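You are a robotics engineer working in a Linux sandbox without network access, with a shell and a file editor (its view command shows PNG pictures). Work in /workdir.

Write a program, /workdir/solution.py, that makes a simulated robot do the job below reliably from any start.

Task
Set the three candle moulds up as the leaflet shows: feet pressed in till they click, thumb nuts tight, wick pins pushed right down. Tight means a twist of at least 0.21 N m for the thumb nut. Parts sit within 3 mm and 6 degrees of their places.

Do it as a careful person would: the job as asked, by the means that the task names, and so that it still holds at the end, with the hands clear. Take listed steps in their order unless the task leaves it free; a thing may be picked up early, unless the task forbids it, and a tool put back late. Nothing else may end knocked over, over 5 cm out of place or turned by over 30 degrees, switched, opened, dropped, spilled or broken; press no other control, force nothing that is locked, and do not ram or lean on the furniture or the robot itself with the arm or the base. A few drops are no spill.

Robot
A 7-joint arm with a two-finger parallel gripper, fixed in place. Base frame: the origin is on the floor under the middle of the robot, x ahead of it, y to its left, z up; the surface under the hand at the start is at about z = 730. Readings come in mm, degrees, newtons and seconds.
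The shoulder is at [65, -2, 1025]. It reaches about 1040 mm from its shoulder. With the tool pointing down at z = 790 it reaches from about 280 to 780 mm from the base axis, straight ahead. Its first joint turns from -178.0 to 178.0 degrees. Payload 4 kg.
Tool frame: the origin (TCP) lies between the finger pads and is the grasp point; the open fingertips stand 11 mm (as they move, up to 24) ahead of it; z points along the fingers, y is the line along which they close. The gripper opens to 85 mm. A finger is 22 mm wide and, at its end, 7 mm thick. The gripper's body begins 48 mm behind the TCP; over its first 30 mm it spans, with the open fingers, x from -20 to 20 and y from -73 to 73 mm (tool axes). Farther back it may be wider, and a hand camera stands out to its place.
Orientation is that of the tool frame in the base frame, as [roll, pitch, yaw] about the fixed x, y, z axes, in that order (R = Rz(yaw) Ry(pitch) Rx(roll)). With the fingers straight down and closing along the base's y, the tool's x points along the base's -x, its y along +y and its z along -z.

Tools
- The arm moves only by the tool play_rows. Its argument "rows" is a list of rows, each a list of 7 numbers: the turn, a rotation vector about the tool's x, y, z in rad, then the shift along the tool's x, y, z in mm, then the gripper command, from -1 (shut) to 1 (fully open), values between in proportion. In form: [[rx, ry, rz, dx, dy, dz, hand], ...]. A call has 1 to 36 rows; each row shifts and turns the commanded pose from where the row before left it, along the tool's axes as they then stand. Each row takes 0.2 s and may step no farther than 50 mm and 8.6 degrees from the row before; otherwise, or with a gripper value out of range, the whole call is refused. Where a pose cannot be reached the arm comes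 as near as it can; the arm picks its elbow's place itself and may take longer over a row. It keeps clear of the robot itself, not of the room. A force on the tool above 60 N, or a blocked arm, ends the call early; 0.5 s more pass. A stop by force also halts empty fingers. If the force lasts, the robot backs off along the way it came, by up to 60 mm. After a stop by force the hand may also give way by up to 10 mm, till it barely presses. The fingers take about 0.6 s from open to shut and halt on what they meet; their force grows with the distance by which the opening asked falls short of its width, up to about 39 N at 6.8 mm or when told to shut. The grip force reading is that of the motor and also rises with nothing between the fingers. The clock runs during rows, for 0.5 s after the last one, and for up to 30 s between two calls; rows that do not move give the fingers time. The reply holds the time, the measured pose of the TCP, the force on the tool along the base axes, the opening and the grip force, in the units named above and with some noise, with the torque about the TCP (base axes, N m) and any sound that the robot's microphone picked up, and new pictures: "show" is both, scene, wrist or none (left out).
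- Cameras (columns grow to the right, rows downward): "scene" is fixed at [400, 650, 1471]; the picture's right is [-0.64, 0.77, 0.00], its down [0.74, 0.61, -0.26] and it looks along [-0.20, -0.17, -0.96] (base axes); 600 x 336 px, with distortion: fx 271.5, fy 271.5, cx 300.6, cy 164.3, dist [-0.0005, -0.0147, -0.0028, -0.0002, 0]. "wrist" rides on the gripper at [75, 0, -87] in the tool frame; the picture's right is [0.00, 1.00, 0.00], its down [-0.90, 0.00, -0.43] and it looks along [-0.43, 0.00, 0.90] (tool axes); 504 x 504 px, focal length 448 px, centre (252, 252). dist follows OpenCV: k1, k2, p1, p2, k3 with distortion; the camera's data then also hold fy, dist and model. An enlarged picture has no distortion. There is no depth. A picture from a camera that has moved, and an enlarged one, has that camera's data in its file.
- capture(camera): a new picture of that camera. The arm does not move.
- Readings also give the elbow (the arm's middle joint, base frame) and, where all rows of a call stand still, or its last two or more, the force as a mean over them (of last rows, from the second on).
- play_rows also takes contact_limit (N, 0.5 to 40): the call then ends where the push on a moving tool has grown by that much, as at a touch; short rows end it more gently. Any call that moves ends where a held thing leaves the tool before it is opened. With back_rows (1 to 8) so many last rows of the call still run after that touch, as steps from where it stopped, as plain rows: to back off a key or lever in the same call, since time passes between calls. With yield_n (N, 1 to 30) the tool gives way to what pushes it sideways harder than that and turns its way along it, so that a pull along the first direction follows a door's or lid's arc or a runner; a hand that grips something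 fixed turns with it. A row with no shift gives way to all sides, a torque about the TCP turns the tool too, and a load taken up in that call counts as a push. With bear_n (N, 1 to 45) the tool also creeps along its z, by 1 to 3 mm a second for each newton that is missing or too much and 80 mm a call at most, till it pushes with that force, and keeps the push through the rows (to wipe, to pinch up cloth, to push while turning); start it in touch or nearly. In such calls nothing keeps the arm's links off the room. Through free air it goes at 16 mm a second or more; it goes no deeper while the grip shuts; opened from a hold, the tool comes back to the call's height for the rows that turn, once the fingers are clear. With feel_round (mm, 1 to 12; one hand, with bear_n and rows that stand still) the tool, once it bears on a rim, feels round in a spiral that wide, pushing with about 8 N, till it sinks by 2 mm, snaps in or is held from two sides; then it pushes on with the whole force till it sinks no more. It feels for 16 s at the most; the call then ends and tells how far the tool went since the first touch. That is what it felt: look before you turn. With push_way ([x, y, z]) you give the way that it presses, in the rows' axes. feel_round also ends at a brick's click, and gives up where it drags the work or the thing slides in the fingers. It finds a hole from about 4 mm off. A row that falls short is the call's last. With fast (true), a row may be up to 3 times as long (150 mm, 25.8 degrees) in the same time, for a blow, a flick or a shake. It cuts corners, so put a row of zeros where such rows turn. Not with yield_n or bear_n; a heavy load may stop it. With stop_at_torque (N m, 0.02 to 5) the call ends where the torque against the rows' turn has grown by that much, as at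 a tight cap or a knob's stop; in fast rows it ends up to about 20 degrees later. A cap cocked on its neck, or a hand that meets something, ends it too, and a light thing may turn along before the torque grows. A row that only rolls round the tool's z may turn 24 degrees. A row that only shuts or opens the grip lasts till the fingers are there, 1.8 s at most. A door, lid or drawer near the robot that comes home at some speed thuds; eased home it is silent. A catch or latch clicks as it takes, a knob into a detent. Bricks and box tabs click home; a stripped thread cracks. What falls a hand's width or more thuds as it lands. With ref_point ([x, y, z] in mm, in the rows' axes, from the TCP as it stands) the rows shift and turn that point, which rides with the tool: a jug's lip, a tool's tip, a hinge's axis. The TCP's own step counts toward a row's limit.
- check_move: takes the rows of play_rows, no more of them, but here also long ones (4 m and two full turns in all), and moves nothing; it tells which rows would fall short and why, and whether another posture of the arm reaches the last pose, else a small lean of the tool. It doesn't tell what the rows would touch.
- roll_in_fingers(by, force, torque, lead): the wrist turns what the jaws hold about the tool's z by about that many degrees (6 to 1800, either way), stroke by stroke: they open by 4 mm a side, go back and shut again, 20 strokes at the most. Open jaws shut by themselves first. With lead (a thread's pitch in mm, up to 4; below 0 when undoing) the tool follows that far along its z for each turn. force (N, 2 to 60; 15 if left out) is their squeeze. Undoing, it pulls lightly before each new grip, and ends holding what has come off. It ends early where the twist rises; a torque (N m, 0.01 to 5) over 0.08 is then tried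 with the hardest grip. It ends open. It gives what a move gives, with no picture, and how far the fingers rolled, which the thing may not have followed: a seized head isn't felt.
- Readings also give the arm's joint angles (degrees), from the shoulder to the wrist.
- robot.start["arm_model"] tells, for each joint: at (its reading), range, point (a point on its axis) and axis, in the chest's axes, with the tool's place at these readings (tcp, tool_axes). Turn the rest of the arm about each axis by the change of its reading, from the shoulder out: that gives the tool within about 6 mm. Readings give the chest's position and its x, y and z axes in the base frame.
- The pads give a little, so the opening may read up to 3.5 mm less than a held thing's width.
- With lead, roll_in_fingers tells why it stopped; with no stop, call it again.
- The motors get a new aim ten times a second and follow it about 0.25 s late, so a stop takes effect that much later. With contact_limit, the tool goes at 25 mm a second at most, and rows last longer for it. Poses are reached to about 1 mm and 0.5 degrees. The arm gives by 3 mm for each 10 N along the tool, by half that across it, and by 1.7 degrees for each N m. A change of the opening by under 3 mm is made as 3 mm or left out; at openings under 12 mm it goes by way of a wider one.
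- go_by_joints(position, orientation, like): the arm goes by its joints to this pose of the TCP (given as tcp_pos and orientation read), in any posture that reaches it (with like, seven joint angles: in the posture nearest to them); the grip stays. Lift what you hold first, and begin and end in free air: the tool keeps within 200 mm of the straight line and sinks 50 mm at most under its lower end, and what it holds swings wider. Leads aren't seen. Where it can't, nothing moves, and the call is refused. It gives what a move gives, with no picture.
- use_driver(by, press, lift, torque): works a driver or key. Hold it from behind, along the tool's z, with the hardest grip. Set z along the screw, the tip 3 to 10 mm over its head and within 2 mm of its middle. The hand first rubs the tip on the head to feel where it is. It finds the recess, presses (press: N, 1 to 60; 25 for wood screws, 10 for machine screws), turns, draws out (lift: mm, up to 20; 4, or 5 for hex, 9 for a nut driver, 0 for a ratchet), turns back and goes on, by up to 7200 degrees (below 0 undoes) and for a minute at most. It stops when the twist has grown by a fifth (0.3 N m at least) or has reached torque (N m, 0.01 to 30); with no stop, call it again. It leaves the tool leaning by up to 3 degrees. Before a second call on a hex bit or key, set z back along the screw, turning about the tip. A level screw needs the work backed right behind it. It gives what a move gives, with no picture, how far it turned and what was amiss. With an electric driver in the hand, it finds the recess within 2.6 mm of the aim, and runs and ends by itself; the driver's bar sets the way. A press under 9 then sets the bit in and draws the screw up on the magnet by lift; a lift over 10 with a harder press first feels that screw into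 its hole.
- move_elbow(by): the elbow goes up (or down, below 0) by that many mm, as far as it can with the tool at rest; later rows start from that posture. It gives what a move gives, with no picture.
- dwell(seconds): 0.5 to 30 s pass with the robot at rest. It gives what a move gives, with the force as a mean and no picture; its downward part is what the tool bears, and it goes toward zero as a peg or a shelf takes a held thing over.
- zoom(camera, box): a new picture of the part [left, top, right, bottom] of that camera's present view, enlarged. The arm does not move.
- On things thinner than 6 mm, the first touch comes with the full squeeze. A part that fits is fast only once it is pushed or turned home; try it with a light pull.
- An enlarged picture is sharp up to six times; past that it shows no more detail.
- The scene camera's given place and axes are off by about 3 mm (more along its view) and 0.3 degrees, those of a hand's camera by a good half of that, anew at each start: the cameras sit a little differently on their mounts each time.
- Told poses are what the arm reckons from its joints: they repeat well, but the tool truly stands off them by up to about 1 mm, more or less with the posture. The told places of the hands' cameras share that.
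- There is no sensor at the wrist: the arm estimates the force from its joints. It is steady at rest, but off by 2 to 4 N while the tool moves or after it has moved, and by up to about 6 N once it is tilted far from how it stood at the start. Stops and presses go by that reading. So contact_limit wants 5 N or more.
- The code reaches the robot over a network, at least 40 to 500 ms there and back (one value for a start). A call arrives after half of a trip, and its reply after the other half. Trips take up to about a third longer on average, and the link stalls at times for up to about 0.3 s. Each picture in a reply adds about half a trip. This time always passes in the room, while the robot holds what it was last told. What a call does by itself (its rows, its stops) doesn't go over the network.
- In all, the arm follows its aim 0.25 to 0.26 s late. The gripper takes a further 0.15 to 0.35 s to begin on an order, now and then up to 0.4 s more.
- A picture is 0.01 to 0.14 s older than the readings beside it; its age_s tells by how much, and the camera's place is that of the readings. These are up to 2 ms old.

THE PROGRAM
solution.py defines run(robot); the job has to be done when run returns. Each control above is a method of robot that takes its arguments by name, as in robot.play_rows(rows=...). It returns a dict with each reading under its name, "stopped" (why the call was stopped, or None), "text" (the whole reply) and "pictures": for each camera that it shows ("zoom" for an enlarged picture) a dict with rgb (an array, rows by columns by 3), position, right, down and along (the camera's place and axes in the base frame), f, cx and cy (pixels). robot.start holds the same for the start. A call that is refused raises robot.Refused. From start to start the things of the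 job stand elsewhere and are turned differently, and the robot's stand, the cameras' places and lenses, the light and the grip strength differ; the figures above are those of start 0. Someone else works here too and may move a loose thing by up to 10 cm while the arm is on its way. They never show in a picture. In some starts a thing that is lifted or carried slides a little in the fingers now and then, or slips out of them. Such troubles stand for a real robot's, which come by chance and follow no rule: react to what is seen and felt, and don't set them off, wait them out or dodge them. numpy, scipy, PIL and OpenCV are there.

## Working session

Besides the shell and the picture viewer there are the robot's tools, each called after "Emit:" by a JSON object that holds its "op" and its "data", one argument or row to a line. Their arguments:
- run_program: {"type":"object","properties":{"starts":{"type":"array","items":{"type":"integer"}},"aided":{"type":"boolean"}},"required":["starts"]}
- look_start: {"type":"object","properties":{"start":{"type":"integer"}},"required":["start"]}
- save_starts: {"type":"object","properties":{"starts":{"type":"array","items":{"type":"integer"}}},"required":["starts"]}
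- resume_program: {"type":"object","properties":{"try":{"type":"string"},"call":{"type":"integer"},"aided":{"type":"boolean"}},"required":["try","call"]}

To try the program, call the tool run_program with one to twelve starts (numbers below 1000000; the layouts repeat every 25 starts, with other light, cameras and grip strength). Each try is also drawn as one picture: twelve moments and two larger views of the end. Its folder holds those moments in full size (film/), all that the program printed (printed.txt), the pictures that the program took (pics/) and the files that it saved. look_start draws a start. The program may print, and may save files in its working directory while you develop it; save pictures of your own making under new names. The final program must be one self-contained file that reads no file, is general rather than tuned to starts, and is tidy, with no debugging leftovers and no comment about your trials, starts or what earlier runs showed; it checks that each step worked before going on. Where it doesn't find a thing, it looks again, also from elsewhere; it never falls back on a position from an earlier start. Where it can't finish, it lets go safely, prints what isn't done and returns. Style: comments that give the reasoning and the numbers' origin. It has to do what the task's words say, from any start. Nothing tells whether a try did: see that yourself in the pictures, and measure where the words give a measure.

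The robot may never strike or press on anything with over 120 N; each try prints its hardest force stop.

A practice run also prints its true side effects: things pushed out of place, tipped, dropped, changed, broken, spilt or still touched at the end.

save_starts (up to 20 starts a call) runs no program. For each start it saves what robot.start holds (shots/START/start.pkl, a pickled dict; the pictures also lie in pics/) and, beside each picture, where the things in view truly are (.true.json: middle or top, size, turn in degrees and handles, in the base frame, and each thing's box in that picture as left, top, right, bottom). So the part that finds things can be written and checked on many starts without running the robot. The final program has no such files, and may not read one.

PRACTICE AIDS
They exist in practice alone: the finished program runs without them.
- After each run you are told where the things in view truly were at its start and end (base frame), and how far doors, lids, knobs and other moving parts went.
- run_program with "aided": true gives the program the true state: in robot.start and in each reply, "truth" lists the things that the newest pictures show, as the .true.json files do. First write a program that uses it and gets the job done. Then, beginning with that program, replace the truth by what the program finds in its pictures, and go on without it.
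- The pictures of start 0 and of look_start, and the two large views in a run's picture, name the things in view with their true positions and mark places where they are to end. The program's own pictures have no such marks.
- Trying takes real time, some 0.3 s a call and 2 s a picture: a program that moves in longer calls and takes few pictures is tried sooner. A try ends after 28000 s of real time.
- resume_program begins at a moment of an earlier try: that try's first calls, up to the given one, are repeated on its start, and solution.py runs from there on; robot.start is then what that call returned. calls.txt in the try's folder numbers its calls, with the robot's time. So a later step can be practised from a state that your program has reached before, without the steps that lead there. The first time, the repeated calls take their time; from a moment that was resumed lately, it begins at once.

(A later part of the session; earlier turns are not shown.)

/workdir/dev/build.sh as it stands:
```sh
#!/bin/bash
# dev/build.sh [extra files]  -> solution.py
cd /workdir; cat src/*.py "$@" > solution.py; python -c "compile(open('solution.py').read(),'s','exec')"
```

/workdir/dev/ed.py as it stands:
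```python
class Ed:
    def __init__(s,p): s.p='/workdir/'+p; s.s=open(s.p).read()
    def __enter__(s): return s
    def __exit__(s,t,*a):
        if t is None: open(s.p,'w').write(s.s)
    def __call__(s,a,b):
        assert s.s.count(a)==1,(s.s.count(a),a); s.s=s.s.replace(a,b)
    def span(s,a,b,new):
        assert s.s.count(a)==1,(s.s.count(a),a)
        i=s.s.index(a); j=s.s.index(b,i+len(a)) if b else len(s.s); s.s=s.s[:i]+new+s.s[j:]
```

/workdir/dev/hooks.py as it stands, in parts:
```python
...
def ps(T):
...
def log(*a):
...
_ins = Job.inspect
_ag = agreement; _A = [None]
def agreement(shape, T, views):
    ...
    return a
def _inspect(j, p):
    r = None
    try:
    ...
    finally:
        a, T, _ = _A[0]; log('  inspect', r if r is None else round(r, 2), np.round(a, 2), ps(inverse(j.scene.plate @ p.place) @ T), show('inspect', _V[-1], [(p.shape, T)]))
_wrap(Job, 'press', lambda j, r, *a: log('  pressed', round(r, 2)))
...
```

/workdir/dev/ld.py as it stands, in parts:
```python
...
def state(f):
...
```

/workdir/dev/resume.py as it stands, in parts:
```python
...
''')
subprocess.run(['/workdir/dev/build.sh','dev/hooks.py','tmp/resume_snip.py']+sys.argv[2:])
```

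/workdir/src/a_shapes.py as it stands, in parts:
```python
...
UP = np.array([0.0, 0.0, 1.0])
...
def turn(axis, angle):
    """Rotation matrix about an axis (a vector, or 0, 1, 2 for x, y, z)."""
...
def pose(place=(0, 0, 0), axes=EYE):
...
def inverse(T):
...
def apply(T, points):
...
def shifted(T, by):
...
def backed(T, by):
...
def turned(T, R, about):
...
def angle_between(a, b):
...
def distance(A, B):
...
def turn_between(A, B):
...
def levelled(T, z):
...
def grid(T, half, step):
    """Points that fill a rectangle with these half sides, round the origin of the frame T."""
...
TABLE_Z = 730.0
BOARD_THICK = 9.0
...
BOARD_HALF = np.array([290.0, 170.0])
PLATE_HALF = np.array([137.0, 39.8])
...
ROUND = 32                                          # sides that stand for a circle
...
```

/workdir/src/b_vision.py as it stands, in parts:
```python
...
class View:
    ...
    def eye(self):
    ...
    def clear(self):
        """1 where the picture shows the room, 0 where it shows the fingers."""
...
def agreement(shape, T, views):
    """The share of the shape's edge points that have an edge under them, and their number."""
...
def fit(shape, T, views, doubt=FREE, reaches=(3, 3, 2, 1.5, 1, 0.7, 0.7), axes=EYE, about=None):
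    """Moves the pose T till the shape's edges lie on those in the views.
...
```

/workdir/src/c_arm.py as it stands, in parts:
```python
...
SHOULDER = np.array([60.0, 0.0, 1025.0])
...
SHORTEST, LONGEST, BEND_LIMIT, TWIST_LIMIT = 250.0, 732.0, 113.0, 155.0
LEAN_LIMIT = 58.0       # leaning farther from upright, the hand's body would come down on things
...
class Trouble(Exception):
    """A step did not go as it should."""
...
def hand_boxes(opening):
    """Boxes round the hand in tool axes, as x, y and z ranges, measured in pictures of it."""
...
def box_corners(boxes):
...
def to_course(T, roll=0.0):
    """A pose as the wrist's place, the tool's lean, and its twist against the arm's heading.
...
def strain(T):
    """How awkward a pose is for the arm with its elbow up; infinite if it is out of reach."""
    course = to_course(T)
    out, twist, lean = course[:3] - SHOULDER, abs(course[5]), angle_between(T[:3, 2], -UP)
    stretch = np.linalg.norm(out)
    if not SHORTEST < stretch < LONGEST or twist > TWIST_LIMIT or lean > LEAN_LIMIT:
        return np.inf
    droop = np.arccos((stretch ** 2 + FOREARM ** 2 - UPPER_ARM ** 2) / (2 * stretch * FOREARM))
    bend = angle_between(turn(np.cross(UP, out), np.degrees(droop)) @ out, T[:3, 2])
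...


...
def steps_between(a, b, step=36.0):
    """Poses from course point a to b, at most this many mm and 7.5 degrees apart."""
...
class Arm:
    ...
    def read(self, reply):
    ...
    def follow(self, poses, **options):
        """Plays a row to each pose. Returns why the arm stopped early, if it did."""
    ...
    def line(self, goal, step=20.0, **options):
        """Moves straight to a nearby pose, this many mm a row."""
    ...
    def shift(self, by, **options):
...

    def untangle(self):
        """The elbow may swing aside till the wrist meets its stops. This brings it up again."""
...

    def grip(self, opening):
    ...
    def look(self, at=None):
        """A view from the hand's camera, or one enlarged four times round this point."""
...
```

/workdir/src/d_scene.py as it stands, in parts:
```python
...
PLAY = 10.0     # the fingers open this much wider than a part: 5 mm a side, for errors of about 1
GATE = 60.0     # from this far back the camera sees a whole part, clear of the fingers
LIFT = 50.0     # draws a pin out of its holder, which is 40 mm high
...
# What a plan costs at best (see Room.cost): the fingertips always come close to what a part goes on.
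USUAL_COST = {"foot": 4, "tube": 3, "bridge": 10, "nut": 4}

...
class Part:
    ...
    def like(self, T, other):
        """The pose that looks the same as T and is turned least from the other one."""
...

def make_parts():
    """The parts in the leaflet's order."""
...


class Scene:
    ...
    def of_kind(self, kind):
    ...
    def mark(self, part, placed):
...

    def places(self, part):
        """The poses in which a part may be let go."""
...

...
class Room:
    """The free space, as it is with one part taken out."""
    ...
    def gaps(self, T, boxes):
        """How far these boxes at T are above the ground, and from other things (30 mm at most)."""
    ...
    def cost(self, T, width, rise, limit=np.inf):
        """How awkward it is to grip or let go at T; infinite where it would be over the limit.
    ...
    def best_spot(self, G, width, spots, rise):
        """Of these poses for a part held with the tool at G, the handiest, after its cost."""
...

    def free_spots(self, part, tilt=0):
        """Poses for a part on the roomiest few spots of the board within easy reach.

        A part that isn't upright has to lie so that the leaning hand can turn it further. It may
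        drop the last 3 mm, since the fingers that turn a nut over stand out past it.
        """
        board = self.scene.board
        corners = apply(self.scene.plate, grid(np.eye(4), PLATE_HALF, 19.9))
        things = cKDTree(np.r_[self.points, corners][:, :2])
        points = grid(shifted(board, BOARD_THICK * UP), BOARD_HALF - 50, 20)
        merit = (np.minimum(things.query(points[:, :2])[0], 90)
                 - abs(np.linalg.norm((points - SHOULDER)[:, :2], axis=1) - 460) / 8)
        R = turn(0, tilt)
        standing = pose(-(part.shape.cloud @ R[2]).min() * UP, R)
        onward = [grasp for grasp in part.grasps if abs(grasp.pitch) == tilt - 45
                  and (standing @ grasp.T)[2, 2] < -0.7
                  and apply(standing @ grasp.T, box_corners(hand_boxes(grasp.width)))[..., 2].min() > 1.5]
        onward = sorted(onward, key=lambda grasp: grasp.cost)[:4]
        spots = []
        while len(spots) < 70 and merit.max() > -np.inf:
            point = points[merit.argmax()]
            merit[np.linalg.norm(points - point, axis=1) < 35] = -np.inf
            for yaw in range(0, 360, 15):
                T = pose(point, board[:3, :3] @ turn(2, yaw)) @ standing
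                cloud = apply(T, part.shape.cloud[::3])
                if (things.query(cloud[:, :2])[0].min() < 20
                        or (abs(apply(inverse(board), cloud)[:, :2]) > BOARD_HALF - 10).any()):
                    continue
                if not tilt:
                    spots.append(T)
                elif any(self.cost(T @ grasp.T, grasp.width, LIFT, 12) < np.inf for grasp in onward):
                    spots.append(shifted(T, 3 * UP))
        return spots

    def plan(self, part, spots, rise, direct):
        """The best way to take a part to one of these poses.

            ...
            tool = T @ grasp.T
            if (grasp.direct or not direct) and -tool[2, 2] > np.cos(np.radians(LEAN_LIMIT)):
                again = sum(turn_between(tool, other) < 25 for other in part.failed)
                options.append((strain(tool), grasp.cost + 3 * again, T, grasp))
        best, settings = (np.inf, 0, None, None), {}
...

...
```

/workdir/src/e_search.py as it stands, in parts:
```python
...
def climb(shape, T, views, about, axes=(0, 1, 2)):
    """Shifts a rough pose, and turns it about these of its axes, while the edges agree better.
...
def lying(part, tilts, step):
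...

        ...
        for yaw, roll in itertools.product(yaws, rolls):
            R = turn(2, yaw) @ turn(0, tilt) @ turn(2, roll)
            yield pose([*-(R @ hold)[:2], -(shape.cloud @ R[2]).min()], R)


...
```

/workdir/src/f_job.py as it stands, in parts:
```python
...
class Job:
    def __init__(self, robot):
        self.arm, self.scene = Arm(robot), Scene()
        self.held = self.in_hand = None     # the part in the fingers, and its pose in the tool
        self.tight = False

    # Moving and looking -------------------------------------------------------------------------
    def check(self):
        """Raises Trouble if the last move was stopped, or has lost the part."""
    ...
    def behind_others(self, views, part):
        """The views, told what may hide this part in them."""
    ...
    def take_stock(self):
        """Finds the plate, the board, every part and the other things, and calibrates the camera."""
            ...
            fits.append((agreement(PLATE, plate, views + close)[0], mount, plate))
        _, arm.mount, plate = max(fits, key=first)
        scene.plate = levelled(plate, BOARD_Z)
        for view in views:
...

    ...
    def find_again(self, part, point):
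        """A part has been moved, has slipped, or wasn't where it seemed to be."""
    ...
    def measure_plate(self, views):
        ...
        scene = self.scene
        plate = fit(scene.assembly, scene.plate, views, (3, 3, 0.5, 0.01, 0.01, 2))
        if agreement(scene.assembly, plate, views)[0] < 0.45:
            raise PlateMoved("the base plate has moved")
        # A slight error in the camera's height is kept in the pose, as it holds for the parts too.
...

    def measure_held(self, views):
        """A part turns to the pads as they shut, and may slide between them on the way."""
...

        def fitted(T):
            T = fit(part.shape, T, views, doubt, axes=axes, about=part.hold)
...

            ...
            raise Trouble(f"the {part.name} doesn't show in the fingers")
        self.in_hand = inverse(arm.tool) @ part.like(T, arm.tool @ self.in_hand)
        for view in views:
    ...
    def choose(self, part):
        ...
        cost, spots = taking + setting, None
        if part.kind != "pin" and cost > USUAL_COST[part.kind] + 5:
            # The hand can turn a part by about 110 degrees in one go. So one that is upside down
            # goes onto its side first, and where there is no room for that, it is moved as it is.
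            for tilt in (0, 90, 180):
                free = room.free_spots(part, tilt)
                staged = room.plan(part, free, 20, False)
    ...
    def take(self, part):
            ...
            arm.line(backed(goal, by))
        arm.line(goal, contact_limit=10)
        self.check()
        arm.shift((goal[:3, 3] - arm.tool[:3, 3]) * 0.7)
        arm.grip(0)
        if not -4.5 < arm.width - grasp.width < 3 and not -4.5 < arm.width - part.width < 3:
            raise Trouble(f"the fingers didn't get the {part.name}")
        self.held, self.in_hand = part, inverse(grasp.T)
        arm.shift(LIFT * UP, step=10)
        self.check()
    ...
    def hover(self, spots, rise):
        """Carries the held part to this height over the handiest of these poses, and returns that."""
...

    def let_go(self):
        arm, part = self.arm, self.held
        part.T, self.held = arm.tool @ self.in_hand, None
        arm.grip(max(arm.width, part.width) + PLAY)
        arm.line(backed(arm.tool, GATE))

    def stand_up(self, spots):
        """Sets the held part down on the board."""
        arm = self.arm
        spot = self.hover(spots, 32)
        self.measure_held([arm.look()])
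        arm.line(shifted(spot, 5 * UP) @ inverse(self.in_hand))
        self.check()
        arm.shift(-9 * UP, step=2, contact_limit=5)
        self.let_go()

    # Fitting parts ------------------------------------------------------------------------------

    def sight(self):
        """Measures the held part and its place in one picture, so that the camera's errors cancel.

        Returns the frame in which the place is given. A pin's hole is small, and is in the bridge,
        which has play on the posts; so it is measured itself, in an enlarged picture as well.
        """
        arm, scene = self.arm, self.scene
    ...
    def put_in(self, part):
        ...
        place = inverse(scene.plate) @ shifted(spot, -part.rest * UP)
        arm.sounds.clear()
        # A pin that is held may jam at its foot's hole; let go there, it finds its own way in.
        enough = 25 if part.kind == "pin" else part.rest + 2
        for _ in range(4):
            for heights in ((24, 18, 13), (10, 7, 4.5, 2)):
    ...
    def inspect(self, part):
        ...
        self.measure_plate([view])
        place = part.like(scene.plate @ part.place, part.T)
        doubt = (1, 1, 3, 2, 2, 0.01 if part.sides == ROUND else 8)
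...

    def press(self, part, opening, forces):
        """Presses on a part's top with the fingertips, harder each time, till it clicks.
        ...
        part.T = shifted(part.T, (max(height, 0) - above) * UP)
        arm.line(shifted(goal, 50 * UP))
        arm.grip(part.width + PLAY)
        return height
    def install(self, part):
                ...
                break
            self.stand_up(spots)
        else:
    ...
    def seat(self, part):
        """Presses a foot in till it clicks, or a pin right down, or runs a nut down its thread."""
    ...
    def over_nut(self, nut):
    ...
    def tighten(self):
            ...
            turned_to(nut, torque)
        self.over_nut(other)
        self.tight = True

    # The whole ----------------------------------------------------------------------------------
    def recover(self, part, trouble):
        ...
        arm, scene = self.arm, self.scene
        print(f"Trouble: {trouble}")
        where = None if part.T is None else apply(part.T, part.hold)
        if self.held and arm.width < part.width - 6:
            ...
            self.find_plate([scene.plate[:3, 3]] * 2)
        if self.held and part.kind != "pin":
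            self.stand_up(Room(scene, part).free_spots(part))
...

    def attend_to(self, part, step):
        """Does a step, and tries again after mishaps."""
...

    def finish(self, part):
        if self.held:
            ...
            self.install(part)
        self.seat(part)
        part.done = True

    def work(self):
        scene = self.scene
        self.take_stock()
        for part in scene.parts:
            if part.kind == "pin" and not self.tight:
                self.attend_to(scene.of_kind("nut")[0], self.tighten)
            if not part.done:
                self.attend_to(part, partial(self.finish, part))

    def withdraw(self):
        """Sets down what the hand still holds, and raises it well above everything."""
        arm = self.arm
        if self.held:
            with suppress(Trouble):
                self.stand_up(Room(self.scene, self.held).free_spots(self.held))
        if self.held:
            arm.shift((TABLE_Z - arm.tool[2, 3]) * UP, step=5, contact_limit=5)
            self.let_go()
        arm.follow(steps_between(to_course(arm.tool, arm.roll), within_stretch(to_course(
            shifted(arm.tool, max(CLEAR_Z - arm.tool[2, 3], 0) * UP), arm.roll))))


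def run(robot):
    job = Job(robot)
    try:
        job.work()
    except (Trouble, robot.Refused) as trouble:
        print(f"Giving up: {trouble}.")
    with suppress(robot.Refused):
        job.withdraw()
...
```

```bash
cd /workdir && python - <<'E'
import sys; sys.path.insert(0,'dev')
from ed import Ed
with Ed('src/a_shapes.py') as r:
    r("(0.5 if sides == 4 else 0)","(0.5 if sides % 4 == 0 else 0)")
with Ed('src/d_scene.py') as r:
    r("""sides = [(15 if self.kind == "nut" else 0, self.width, 0)]""","sides = [(0, self.width, 0)]")
E
cat > tmp/p10.py <<'E'
exec(open('dev/ld.py').read())
sc,st=state(sorted(glob.glob('runs/027_start104/state_*'))[0]); p=sc.parts[0]; room=Room(sc,p)
for tilt in (0,90,180):
    t=time.time(); F=room.free_spots(p,tilt); print(tilt,len(F),np.unique(np.round([T[:2,3] for T in F]),axis=0).tolist(),time.time()-t)
F=room.free_spots(p,90)
for g in p.grasps:
    if abs(g.pitch) in(127.5,135,142.5) and g.style[3:]==(0,0) and g.style[2]==0:
        c=[room.cost(T@g.T,g.width,20) for T in F]
        if min(c)<np.inf: print(g.style,np.sort(c)[:4])
print('pin')
sc,st=state(sorted(glob.glob('runs/027_start100/state_*pin*'))[0]); p=sc.parts[9]; room=Room(sc,p)
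p.T=pose([350,320,739+2],turn(2,0)@turn(0,87)); 
for g in p.grasps:
    T=p.T@g.T
    if g.direct and abs(T[2,1])<.05 and T[2,2]<-.5 and g.style[2]==2: print(g.style,round(strain(T),1),np.round(room.gaps(T,hand_boxes(g.width)),1),room.cost(T,g.width,LIFT),room.best_spot(g.T,g.width,sc.places(p),116)[0])
E
python tmp/p10.py
```

```text
0 72 [[419.0, 198.0], [459.0, 199.0], [499.0, 219.0]] 0.14603734016418457
90 72 [[299.0, 398.0], [299.0, 438.0], [379.0, 178.0], [379.0, 218.0], [419.0, 198.0], [419.0, 238.0], [459.0, 199.0], [459.0, 239.0], [459.0, 639.0], [499.0, 179.0], [499.0, 219.0], [499.0, 259.0], [539.0, 239.0], [539.0, 279.0]] 2.224566698074341
180 72 [[419.0, 198.0], [459.0, 199.0], [499.0, 179.0], [499.0, 219.0]] 1.0389511585235596
(0, np.float64(-135.0), 0, 0, 0) [4.15 4.34 4.45 4.86]
(0, np.float64(-127.5), 0, 0, 0) [3.08 3.12 3.17 3.29]
(0, np.float64(127.5), 0, 0, 0) [4.01 4.13 4.17 4.3 ]
(0, np.float64(135.0), 0, 0, 0) [5.14 5.18 5.41 5.45]
(0, np.float64(142.5), 0, 0, 0) [6.35 6.68 6.97 7.23]
pin
(0, np.float64(-45.0), 2, 0, 0) 2.8 [-1.7 30. ] inf 6.727248655780578
(0, np.float64(-45.0), 2, -6, 0) 2.8 [-5.7 30. ] inf 5.440621346422796
(0, np.float64(-45.0), 2, 6, 0) 2.8 [ 2.3 29.5] 3.9875906704759156 11.972626293842152
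(0, np.float64(-45.0), 2, -9, 0) 2.8 [-7.7 30. ] inf 5.091566270302326
(0, np.float64(-45.0), 2, 9, 0) 2.8 [ 4.3 29.1] 4.056909025489304 inf
(0, np.float64(-37.5), 2, 0, 0) 3.9 [-2.4 30. ] inf 5.391946730619378
(0, np.float64(-37.5), 2, -6, 0) 3.9 [-7. 30.] inf 4.409268374318197
(0, np.float64(-37.5), 2, 6, 0) 3.9 [ 2.2 30. ] 5.348070214808642 7.93210428632333
(0, np.float64(-37.5), 2, -9, 0) 3.9 [-9.2 30. ] inf 4.113824980972966
(0, np.float64(-37.5), 2, 9, 0) 3.9 [ 4.4 30. ] 5.333898000174064 10.08711872658405
(0, np.float64(-30.0), 2, 0, 0) 5.3 [-2.9 30. ] inf 4.2361285739529455
(0, np.float64(-30.0), 2, -6, 0) 5.4 [-8. 30.] inf 3.538692895574682
(0, np.float64(-30.0), 2, 6, 0) 5.3 [ 2.1 30. ] 6.815682538926191 5.660485479200965
(0, np.float64(-30.0), 2, -9, 0) 5.4 [-10.5  30. ] inf 3.3053740591208243
(0, np.float64(-30.0), 2, 9, 0) 5.3 [ 4.6 30. ] 6.820483087862154 6.3928420411428855
(0, np.float64(30.0), 2, 0, 0) 5.2 [-17.9  30. ] inf 4.23585644980203
(0, np.float64(30.0), 2, -6, 0) 5.2 [-12.9  30. ] inf 5.518850212747495
(0, np.float64(30.0), 2, 6, 0) 5.2 [-23.  30.] inf 3.529989348372541
(0, np.float64(30.0), 2, -9, 0) 5.2 [-10.4  30. ] inf 5.650189569096088
(0, np.float64(30.0), 2, 9, 0) 5.2 [-25.5  30. ] inf 3.302958642354072
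(0, np.float64(37.5), 2, 0, 0) 3.9 [-2.4 30. ] inf 5.3672003113036535
(0, np.float64(37.5), 2, -6, 0) 3.9 [ 2.2 30. ] 5.085590670475916 7.857182885076944
(0, np.float64(37.5), 2, 6, 0) 3.9 [-7. 30.] inf 4.407559418853179
(0, np.float64(37.5), 2, -9, 0) 3.9 [ 4.4 30. ] 5.085590670475916 9.50837266342431
(0, np.float64(37.5), 2, 9, 0) 3.9 [-9.2 30. ] inf 4.108405192768053
(0, np.float64(45.0), 2, 0, 0) 2.8 [-1.7 30. ] inf 6.75462977291561
(0, np.float64(45.0), 2, -6, 0) 2.8 [ 2.3 29.5] 3.9875906704759156 11.594683861727994
(0, np.float64(45.0), 2, 6, 0) 2.8 [-5.7 30. ] inf 5.440621346422796
(0, np.float64(45.0), 2, -9, 0) 2.8 [ 4.3 29.1] 4.056909025489304 inf
(0, np.float64(45.0), 2, 9, 0) 2.8 [-7.7 30. ] inf 5.083345875907243
```

```bash
cd /workdir && python - <<'E'
import sys; sys.path.insert(0,'dev')
from ed import Ed
with Ed('src/c_arm.py') as r:
    r("""    course = to_course(T)
    out, twist, lean = course[:3] - SHOULDER, abs(course[5]), angle_between(T[:3, 2], -UP)
    stretch = np.linalg.norm(out)
    if not SHORTEST < stretch < LONGEST or twist > TWIST_LIMIT or lean > LEAN_LIMIT:
        return np.inf
""","""    if -T[2, 2] < np.cos(np.radians(LEAN_LIMIT)):
        return np.inf
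    course = to_course(T)
    out, twist, lean = course[:3] - SHOULDER, abs(course[5]), angle_between(T[:3, 2], -UP)
    stretch = np.linalg.norm(out)
    if not SHORTEST < stretch < LONGEST or twist > TWIST_LIMIT:
        return np.inf
""")
with Ed('src/d_scene.py') as r:
    r.span("    def free_spots(self","    def plan(self",'''    def free_spots(self, part, tilt=0):
        """Poses for a part on the roomiest few spots of the board within easy reach.

        A part that isn't upright has to lie so that the leaning hand can turn it further. It may
        drop the last 3 mm, since the fingers that turn a nut over stand out past it.
        """
        board = self.scene.board
        corners = apply(self.scene.plate, grid(np.eye(4), PLATE_HALF, 19.9))
        things = cKDTree(np.r_[self.points, corners][:, :2])
        points = grid(shifted(board, BOARD_THICK * UP), BOARD_HALF - 50, 20)
        merit = (np.minimum(things.query(points[:, :2])[0], 90)
                 - abs(np.linalg.norm((points - SHOULDER)[:, :2], axis=1) - 460) / 8)
        resting = rested(part, turn(0, tilt))
        onward = [grasp for grasp in part.grasps if abs(abs(grasp.pitch) - tilt + 45) < 8
                  and abs((resting @ grasp.T)[2, 1]) < 0.01 and apply(
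                      resting @ grasp.T, box_corners(hand_boxes(grasp.width)))[..., 2].min() > 1.5]
        onward = sorted(onward, key=lambda grasp: grasp.cost)[:4]
        spots = []
        while len(spots) < 60 and merit.max() > -np.inf:
            point = points[merit.argmax()]
            merit[np.linalg.norm(points - point, axis=1) < 35] = -np.inf
            for yaw in range(0, 360, 15):
                T = pose(point, board[:3, :3] @ turn(2, yaw)) @ resting
                cloud = apply(T, part.shape.cloud[::3])
                if (things.query(cloud[:, :2])[0].min() > 20
                        and (abs(apply(inverse(board), cloud)[:, :2]) < BOARD_HALF - 10).all()
                        and (not tilt or any(self.cost(T @ grasp.T, grasp.width, LIFT, 10) < np.inf
                                             for grasp in onward))):
                    spots.append(T)
        return [shifted(T @ spin, 3 * UP) for T in spots for spin in part.turns] if tilt else spots

''')
    r('''def make_parts():''','''def rested(part, R):
    """The part turned by R and touching the level z = 0, with the place to hold it over the origin."""
    return pose([*-(R @ part.hold)[:2], -(part.shape.cloud @ R[2]).min()], R)


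def make_parts():''')
    r('''"nut": 4}''','''"nut": 4, "pin": 20}
# The tilts at which a part rests. The hand turns it by 110 degrees at the most, so one that is
# upside down goes onto its side first; where there is no room for that, it is moved as it lies.
TILTS = {"foot": (0, 90, 180), "tube": (0, 90), "bridge": (0,), "nut": (0, 90, 180), "pin": (87,)}''')
    r("""            if (grasp.direct or not direct) and -tool[2, 2] > np.cos(np.radians(LEAN_LIMIT)):
""","""            if (grasp.direct or not direct) and (least := strain(tool)) < np.inf:
""")
    r("options.append((strain(tool), grasp","options.append((least, grasp")
with Ed('src/e_search.py') as r:
    r("""            R = turn(2, yaw) @ turn(0, tilt) @ turn(2, roll)
            yield pose([*-(R @ hold)[:2], -(shape.cloud @ R[2]).min()], R)
""","""            yield rested(part, turn(2, yaw) @ turn(0, tilt) @ turn(2, roll))
""")
with Ed('src/f_job.py') as r:
    r("""        if part.kind != "pin" and cost > USUAL_COST[part.kind] + 5:
            # The hand can turn a part by about 110 degrees in one go. So one that is upside down
            # goes onto its side first, and where there is no room for that, it is moved as it is.
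            for tilt in (0, 90, 180):
""","""        if cost > USUAL_COST[part.kind] + 5:
            for tilt in TILTS[part.kind]:
""")
E
timeout 570 python tmp/p9.py 1 22 foot,nut > tmp/p9a.txt 2>&1 & timeout 570 python tmp/p9.py 2 24 pin > tmp/p9b.txt 2>&1 ; wait; cat tmp/p9a.txt tmp/p9b.txt | cut -c1-170
```

```text
104 square foot  t180 at[-220.  -31.   14.] r732 gap19 142,0,0,0:8+6S -52,0,-6,0:7+5S 0,0,0,0:1+5 23s
22  square foot  t 90 at[  -6. -140.   24.] r395 gap6 45,0,6,-14:6+4S 0,0,0,0:1+5 6s
18  thumb nut    t 90 at[ -78. -138.   15.] r575 gap84 90,0,0,0:1+1S -37,2,0,0:7+3S 7,0,0,0:1+3 13s
115 square foot  t180 at[-211.  -27.   14.] r705 gap45 -127,0,0,0:7+3S 45,0,6,0:5+5S -15,1,0,0:2+3 29s
104 thumb nut    t180 at[ 123. -124.    8.] r397 gap69 135,2,-9,0:4+4S 52,2,6,0:3+5S 0,0,0,0:1+2 19s
2   thumb nut    t180 at[ -47. -146.    8.] r483 gap91 -135,2,9,0:4+4S -52,2,-6,0:3+5S 0,0,0,0:1+2 20s
111 round foot   t 90 at[-216.   91.   27.] r747 gap65 105,0,0,0:1+1S 45,0,6,0:5+4S 0,0,0,0:1+1 12s
109 thumb nut    t  0 at[-106.  -73.    8.] r571 gap19 -7,0,0,0:2+3 0s
20  thumb nut    t180 at[ 79. -95.   8.] r534 gap41 -135,2,9,0:4+4S -52,2,-6,0:5+5S 0,0,0,0:1+2 24s
104 thumb nut    t  0 at[-104.  -77.    8.] r608 gap23 -7,0,0,0:2+3 0s
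100 square foot  t 90 at[ -77. -139.   24.] r457 gap16 90,0,0,0:2+1S 52,0,6,0:3+5S 0,0,0,0:1+5 20s
22  round foot   t180 at[-171.  -49.   14.] r547 gap9 -135,0,0,0:4+4S -45,0,-6,0:4+4S 0,0,0,0:1+1 14s
113 thumb nut    t180 at[-118.  -72.    8.] r652 gap17 -135,2,9,0:4+4S 52,2,6,0:4+5S 7,0,0,0:1+3 22s
104 thumb nut    t180 at[100. -73.   8.] r449 gap19 135,2,-9,0:4+4S 52,2,6,0:3+5S 0,0,0,0:1+2 24s
108 six-sided fo t  0 at[-164. -170.   14.] r599 gap10 -15,1,0,0:2+2 0s
1   round foot   t180 at[-166.  -65.   14.] r655 gap10 -142,0,0,0:4+5S 45,0,6,0:9+4S 7,0,0,0:1+1 17s
103 six-sided fo t  0 at[-218.  -10.   14.] r688 gap51 0,0,0,0:1+7 0s
115 six-sided fo t  0 at[-250. -141.   15.] r668 gap65 -15,1,0,0:1+2 0s
108 wick pin     t 90 at[70. 59.  5.] r542 gap7 FAIL 0 6s
20  wick pin     t 90 at[-56. 170.  -4.] r708 gap18 FAIL 1 5s
100 wick pin     t 90 at[-188.   73.    5.] r636 gap26 97,1,9,0:1+1S 37,2,-6,0:6+8 5s
1   wick pin     t 90 at[14. 74.  5.] r671 gap3 FAIL 3 8s
18  wick pin     t 90 at[-16.  80.   6.] r723 gap3 FAIL 4 8s
108 wick pin     t 90 at[-34.  60.   5.] r599 gap12 FAIL 5 5s
104 wick pin     t 90 at[-20. 164.  -4.] r739 gap39 FAIL 6 6s
106 wick pin     t 90 at[ 91. -78.   5.] r486 gap16 FAIL 7 7s
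103 wick pin     t 90 at[-87. -56.   5.] r519 gap11 FAIL 8 5s
106 wick pin     t 90 at[110.  60.   5.] r518 gap13 FAIL 9 8s
109 wick pin     t 90 at[-37.  67.   4.] r663 gap8 FAIL 10 9s
20  wick pin     t 90 at[-30. 167.  -4.] r719 gap23 FAIL 11 5s
18  wick pin     t 90 at[-6. 66.  6.] r706 gap18 FAIL 12 9s
108 wick pin     t 90 at[ 62. 162.  -4.] r657 gap30 FAIL 13 5s
22  wick pin     t 90 at[119. 111.   5.] r666 gap3 FAIL 14 7s
100 wick pin     t 90 at[-62.  54.   5.] r621 gap10 FAIL 15 10s
105 wick pin     t 90 at[73. 67.  5.] r510 gap9 FAIL 16 10s
108 wick pin     t 90 at[ 120. -120.    5.] r468 gap27 -90,1,-6,0:1+1S -30,2,6,0:6+7 3s
109 wick pin     t 90 at[28. 74.  5.] r611 gap5 FAIL 18 9s
104 wick pin     t 90 at[-72. 125.   5.] r669 gap3 -97,2,-6,0:11+1S -30,2,6,0:6+6 6s
1   wick pin     t 90 at[-46.  67.   5.] r613 gap9 FAIL 20 5s
2   wick pin     t 90 at[-37.  62.   6.] r567 gap19 FAIL 21 6s
108 wick pin     t 90 at[89. 70.  5.] r556 gap10 FAIL 22 7s
105 wick pin     t 90 at[-113.   67.    5.] r581 gap19 90,1,6,0:1+1S 37,2,-6,0:6+8 5s
```

```bash
cd /workdir && python - <<'E'
import sys; sys.path.insert(0,'dev')
from ed import Ed
open('src/b_vision.py','a').write('''

def refit(shape, T, views, others, enough, doubt, **options):
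    """Fits from the guess T, and if less than enough of the edges agree, from those of others().

    Returns the share that agrees, and the pose. Another fit has to be clearly better, and gains
    nothing by moving edges out of sight.
    """
    T = fit(shape, T, views, doubt, **options)
    best, count = agreement(shape, T, views)
    needed = best + 0.04
    for guess in others() if best < enough else []:
        guess = fit(shape, guess, views, doubt, **options)
        share, shown = agreement(shape, guess, views)
        if share * min(shown / max(count, 1), 1) > needed:
            best, T, needed = share, guess, share * min(shown / max(count, 1), 1)
    return best, T
''')
with Ed('src/f_job.py') as r:
    r("""        self.held = self.in_hand = None     # the part in the fingers, and its pose in the tool
""","""        self.held = self.in_hand = None     # the part in the fingers, and its pose in the tool
        self.origin = None                  # where that part lay
""")
    r("""        _, arm.mount, plate = max(fits, key=first)
""","""        share, arm.mount, plate = max(fits, key=first)
        if share < 0.7:     # it is nearly 0.9 when all is well
            raise Trouble("the views of the base plate don't agree")
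""")
    r("""        plate = fit(scene.assembly, scene.plate, views, (3, 3, 0.5, 0.01, 0.01, 2))
        if agreement(scene.assembly, plate, views)[0] < 0.45:
""","""        share, plate = refit(scene.assembly, scene.plate, views,
                             lambda: [climb(scene.assembly, scene.plate, views, (0, 0, 0), [2])],
                             0.6, (3, 3, 0.5, 0.01, 0.01, 2))
        if share < 0.45:
""")
    r.span("        def fitted(T):","        self.in_hand = inverse(arm.tool) @ part.like",'''        def others():
            slides = itertools.product([0] if thin else [0, -4, 4], [0], range(-12, 7, 3))
            return ([shifted(expected, axes @ slide) for slide in slides]
                    + ([] if thin else [climb(part.shape, expected, views, part.hold)]))

        share, T = refit(part.shape, expected, views, others, 0.8, doubt, axes=axes, about=part.hold)
        if share < 0.4:
            raise Trouble(f"the {part.name} doesn't show in the fingers")
''')
    r("""        arm.line(goal, contact_limit=10)
        self.check()
        arm.shift((goal[:3, 3] - arm.tool[:3, 3]) * 0.7)
""","""        if not arm.line(goal, contact_limit=10):
            arm.shift((goal[:3, 3] - arm.tool[:3, 3]) * 0.7)
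        elif distance(arm.tool, goal) < 3:      # the fingertips have met the board a little early
            arm.shift(2.5 * UP)
        self.check()
""")
    r("""        self.held, self.in_hand = part, inverse(grasp.T)
""","""        self.held, self.in_hand, self.origin = part, inverse(grasp.T), part.T
        arm.sounds.clear()
""")
    r.span("    def let_go(self):","    # Fitting parts",'''    def let_go(self):
        arm, part = self.arm, self.held
        part.T, self.held = arm.tool @ self.in_hand, None
        arm.grip(max(arm.width, part.width) + PLAY)
        arm.retreat(GATE)

    def set_down(self, spots):
        """Sets the held part down in the handiest of these poses."""
        arm = self.arm
        spot = self.hover(spots, LIFT)
        self.measure_held([arm.look()])
        arm.line(shifted(spot, LIFT * UP) @ inverse(self.in_hand))
        arm.line(shifted(spot, 5 * UP) @ inverse(self.in_hand), contact_limit=12)
        self.check()
        arm.shift(-9 * UP, step=2, contact_limit=5)
        self.let_go()

    def put_aside(self):
        """Sets the held part on a free spot or back where it lay, if there is room for that."""
        part = self.held
        with suppress(Trouble):
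            self.set_down(Room(self.scene, part).free_spots(part, TILTS[part.kind][0]) + [self.origin])

''')
    r("""        arm.sounds.clear()
        # A pin that is held""","""        # A pin that is held""")
    r.span("        place = part.like(scene.plate @ part.place, part.T)","    def press(",'''        place = scene.plate @ part.place
        # It may have stayed where it was let go, or have dropped from there.
        guesses = [pose([*place[:2, 3], z], part.T[:3, :3])
                   for z in np.arange(max(part.T[2, 3], place[2, 3]), place[2, 3] - 1.5, -2.5)]
        share, T = refit(part.shape, guesses[0], self.behind_others([view], part), lambda: guesses[1:],
                         1, (1, 1, 3, 2, 2, 0.01 if part.sides == ROUND else 8))
        if share < 0.45 or not scene.accept(part, T):
            raise Trouble(f"the {part.name} doesn't sit in its place")
        return T[2, 3] - place[2, 3]

''')
    r("""        arm.line(shifted(goal, 50 * UP))
""","""        arm.retreat(50)
""")
    r("self.stand_up(spots)","self.set_down(spots)")
    r.span("""        if self.held and part.kind != "pin":""","    def finish(",'''        if self.held and part.kind != "pin":    # a fresh grip may help; a pin is best just kept
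            self.put_aside()
        elif not self.held and not part.placed:
            self.find_again(part, where)
            scene.accept(part, part.T)

    def attend_to(self, part, step, tries):
        """Does a step, and tries again after mishaps. Returns whether it got done."""
        for _ in range(tries):
            try:
                step()
                return True
            except (Trouble, self.arm.robot.Refused) as trouble:
                print(f"Trouble: {trouble}.")
                with suppress(Trouble, self.arm.robot.Refused):
                    self.recover(part, trouble)
        return False

''')
    r('''        print(f"Trouble: {trouble}")
''','')
    r.span("    def work(self):","        arm.follow(steps_between(to_course(arm.tool, arm.roll), within",'''    def work(self):
        """Goes through the leaflet's steps, each only once the one before is complete."""
        scene = self.scene
        try:
            self.take_stock()
        except Trouble as trouble:
            print(f"Trouble: {trouble}.")
            self.take_stock()
        for kind in ("foot", "tube", "bridge", "nut", "pin"):
            parts = scene.of_kind(kind)
            for part in 2 * parts:      # one that can't be got at may be free once the others are gone
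                if not part.done and self.held in (None, part):
                    part.done = self.attend_to(part, partial(self.finish, part), 4)
            if not all(part.done for part in parts):
                return
            if kind == "nut":
                self.tight = self.attend_to(parts[0], self.tighten, 4)
                if not self.tight:
                    return

    def withdraw(self):
        """Sets down what the hand still holds, and raises it well above everything."""
        arm = self.arm
        if self.held:
            self.put_aside()
        if self.held:
            arm.shift((TABLE_Z - arm.tool[2, 3]) * UP, step=5, contact_limit=5)
            self.let_go()
''')
    r("""        self.seat(part)
        part.done = True
""","""        self.seat(part)
""")
    r("""        self.over_nut(other)
        self.tight = True
""","""        self.over_nut(other)
""")
    r('''print(f"Giving up: {trouble}.")''','''print(f"Trouble: {trouble}.")''')
with Ed('src/c_arm.py') as r:
    r('''    def untangle(self):''','''    def retreat(self, by):
        """Draws the open hand back. The robot may take that for the loss of a part, and stop once."""
        goal = backed(self.tool, by)
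        if self.line(goal):
            self.line(goal)

    def untangle(self):''')
with Ed('src/d_scene.py') as r:
    r('''    def places(self, part):''','''    def accept(self, part, T):
        """Whether T is the part's place, or a little above it. If so, it now counts as placed."""
        place = part.like(self.plate @ part.place, T)
        *aside, above = apply(inverse(place) @ T, part.hold) - part.hold
        if (np.hypot(*aside) > 2.5 or angle_between(T[:3, 2], UP) > 7 or turn_between(place, T) > 12
                or not -3 < above < (27 if part.kind == "pin" else part.rest + 2.5)):
            return False
        part.T = levelled(T, place[2, 3] + (max(above, 0) if part.rest else 0))
        self.mark(part, True)
        return True

    def places(self, part):''')
E
grep -n "arm.line(backed(arm.tool" src/f_job.py; sed -n '/def recover/,/def attend_to/p' src/f_job.py
```

```text
471:                arm.line(backed(arm.tool, 40))
    def recover(self, part, trouble):
        """Gets the hand free and empty after a mishap, and finds out where things are now."""
        arm, scene = self.arm, self.scene
        where = None if part.T is None else apply(part.T, part.hold)
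        if self.held and arm.width < part.width - 6:
            self.held, where = None, arm.tool[:3, 3]
        if not self.held:
            arm.grip(max(arm.width, part.width + PLAY))
            if arm.tool[2, 3] < 950:
                arm.line(backed(arm.tool, 40))
        if isinstance(trouble, FellShort):
            arm.shift(max(CLEAR_Z - arm.tool[2, 3], 0) * UP)
            if arm.tool[2, 3] > 980:    # on that way the tool may sink by 50 mm
                arm.untangle()
        if isinstance(trouble, PlateMoved):
            self.find_plate([scene.plate[:3, 3]] * 2)
        if self.held and part.kind != "pin":    # a fresh grip may help; a pin is best just kept
            self.put_aside()
        elif not self.held and not part.placed:
            self.find_again(part, where)
            scene.accept(part, part.T)

    def attend_to(self, part, step, tries):
```

```bash
cd /workdir && python - <<'E'
import sys; sys.path.insert(0,'dev')
from ed import Ed
with Ed('src/f_job.py') as r:
    r("""        if self.held and arm.width < part.width - 6:
            self.held, where = None, arm.tool[:3, 3]
""","""        if self.held:
            arm.grip(0)
            if arm.width < part.width - 6:
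                self.held, where = None, arm.tool[:3, 3]
""")
    r("arm.line(backed(arm.tool, 40))","arm.retreat(40)")
    r("def attend_to(self, part, step, tries):","def attend_to(self, part, step):")
    r("for _ in range(tries):","for _ in range(4):")
    r("part), 4)","part))")
    r("self.tighten, 4)","self.tighten)")
with Ed('dev/hooks.py') as r:
    r("        a, T, _ = _A[0]; log(","        a, T = _R[0]; log(")
    r.span("_ag = agreement","def _inspect","""_rf = refit; _R = [None]
def refit(shape, T, views, *a, **k):
    r = _rf(shape, T, views, *a, **k); _R[0] = r; return r
""")
E
cat > dev/faults.py <<'E'

# ---- dev: drops parts on purpose, to practise the recovery ----
_rng = [None]; _todo = {}
_take = Job.take
def _dropping(j, part):
    if _rng[0] is None:
        _rng[0] = g = np.random.default_rng(int(abs(j.arm.mount[0, 3]) * 1e6))
        for kind, p in DROPS.items():
            if g.random() < p: ps_ = j.scene.of_kind(kind); _todo[id(ps_[g.integers(len(ps_))])] = 1
    spots = _take(j, part); g = _rng[0]; a = j.arm
    if _todo.pop(id(part), 0):
        a.shift(g.uniform(0, 110) * UP)
        if part.kind != 'pin':
            a.line(turned(a.tool, turn([*g.normal(size=2), 0], g.uniform(0, 35)), a.tool[:3, 3]))
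        else:
            a.shift(np.r_[g.normal(size=2) * 2, 0])
        log('## DROP', part.name, ps(a.tool @ j.in_hand))
        a.grip(a.width + 12); a.grip(0); j.check()
    return spots
Job.take = _dropping
DROPS = dict(foot=1, tube=.6, bridge=.4, nut=1, pin=1)
E
(timeout 1500 python tmp/p9.py 3 60 foot,tube,bridge,nut moved > tmp/p9a.txt 2>&1 &); dev/build.sh dev/hooks.py && echo built
```

```text
built
```

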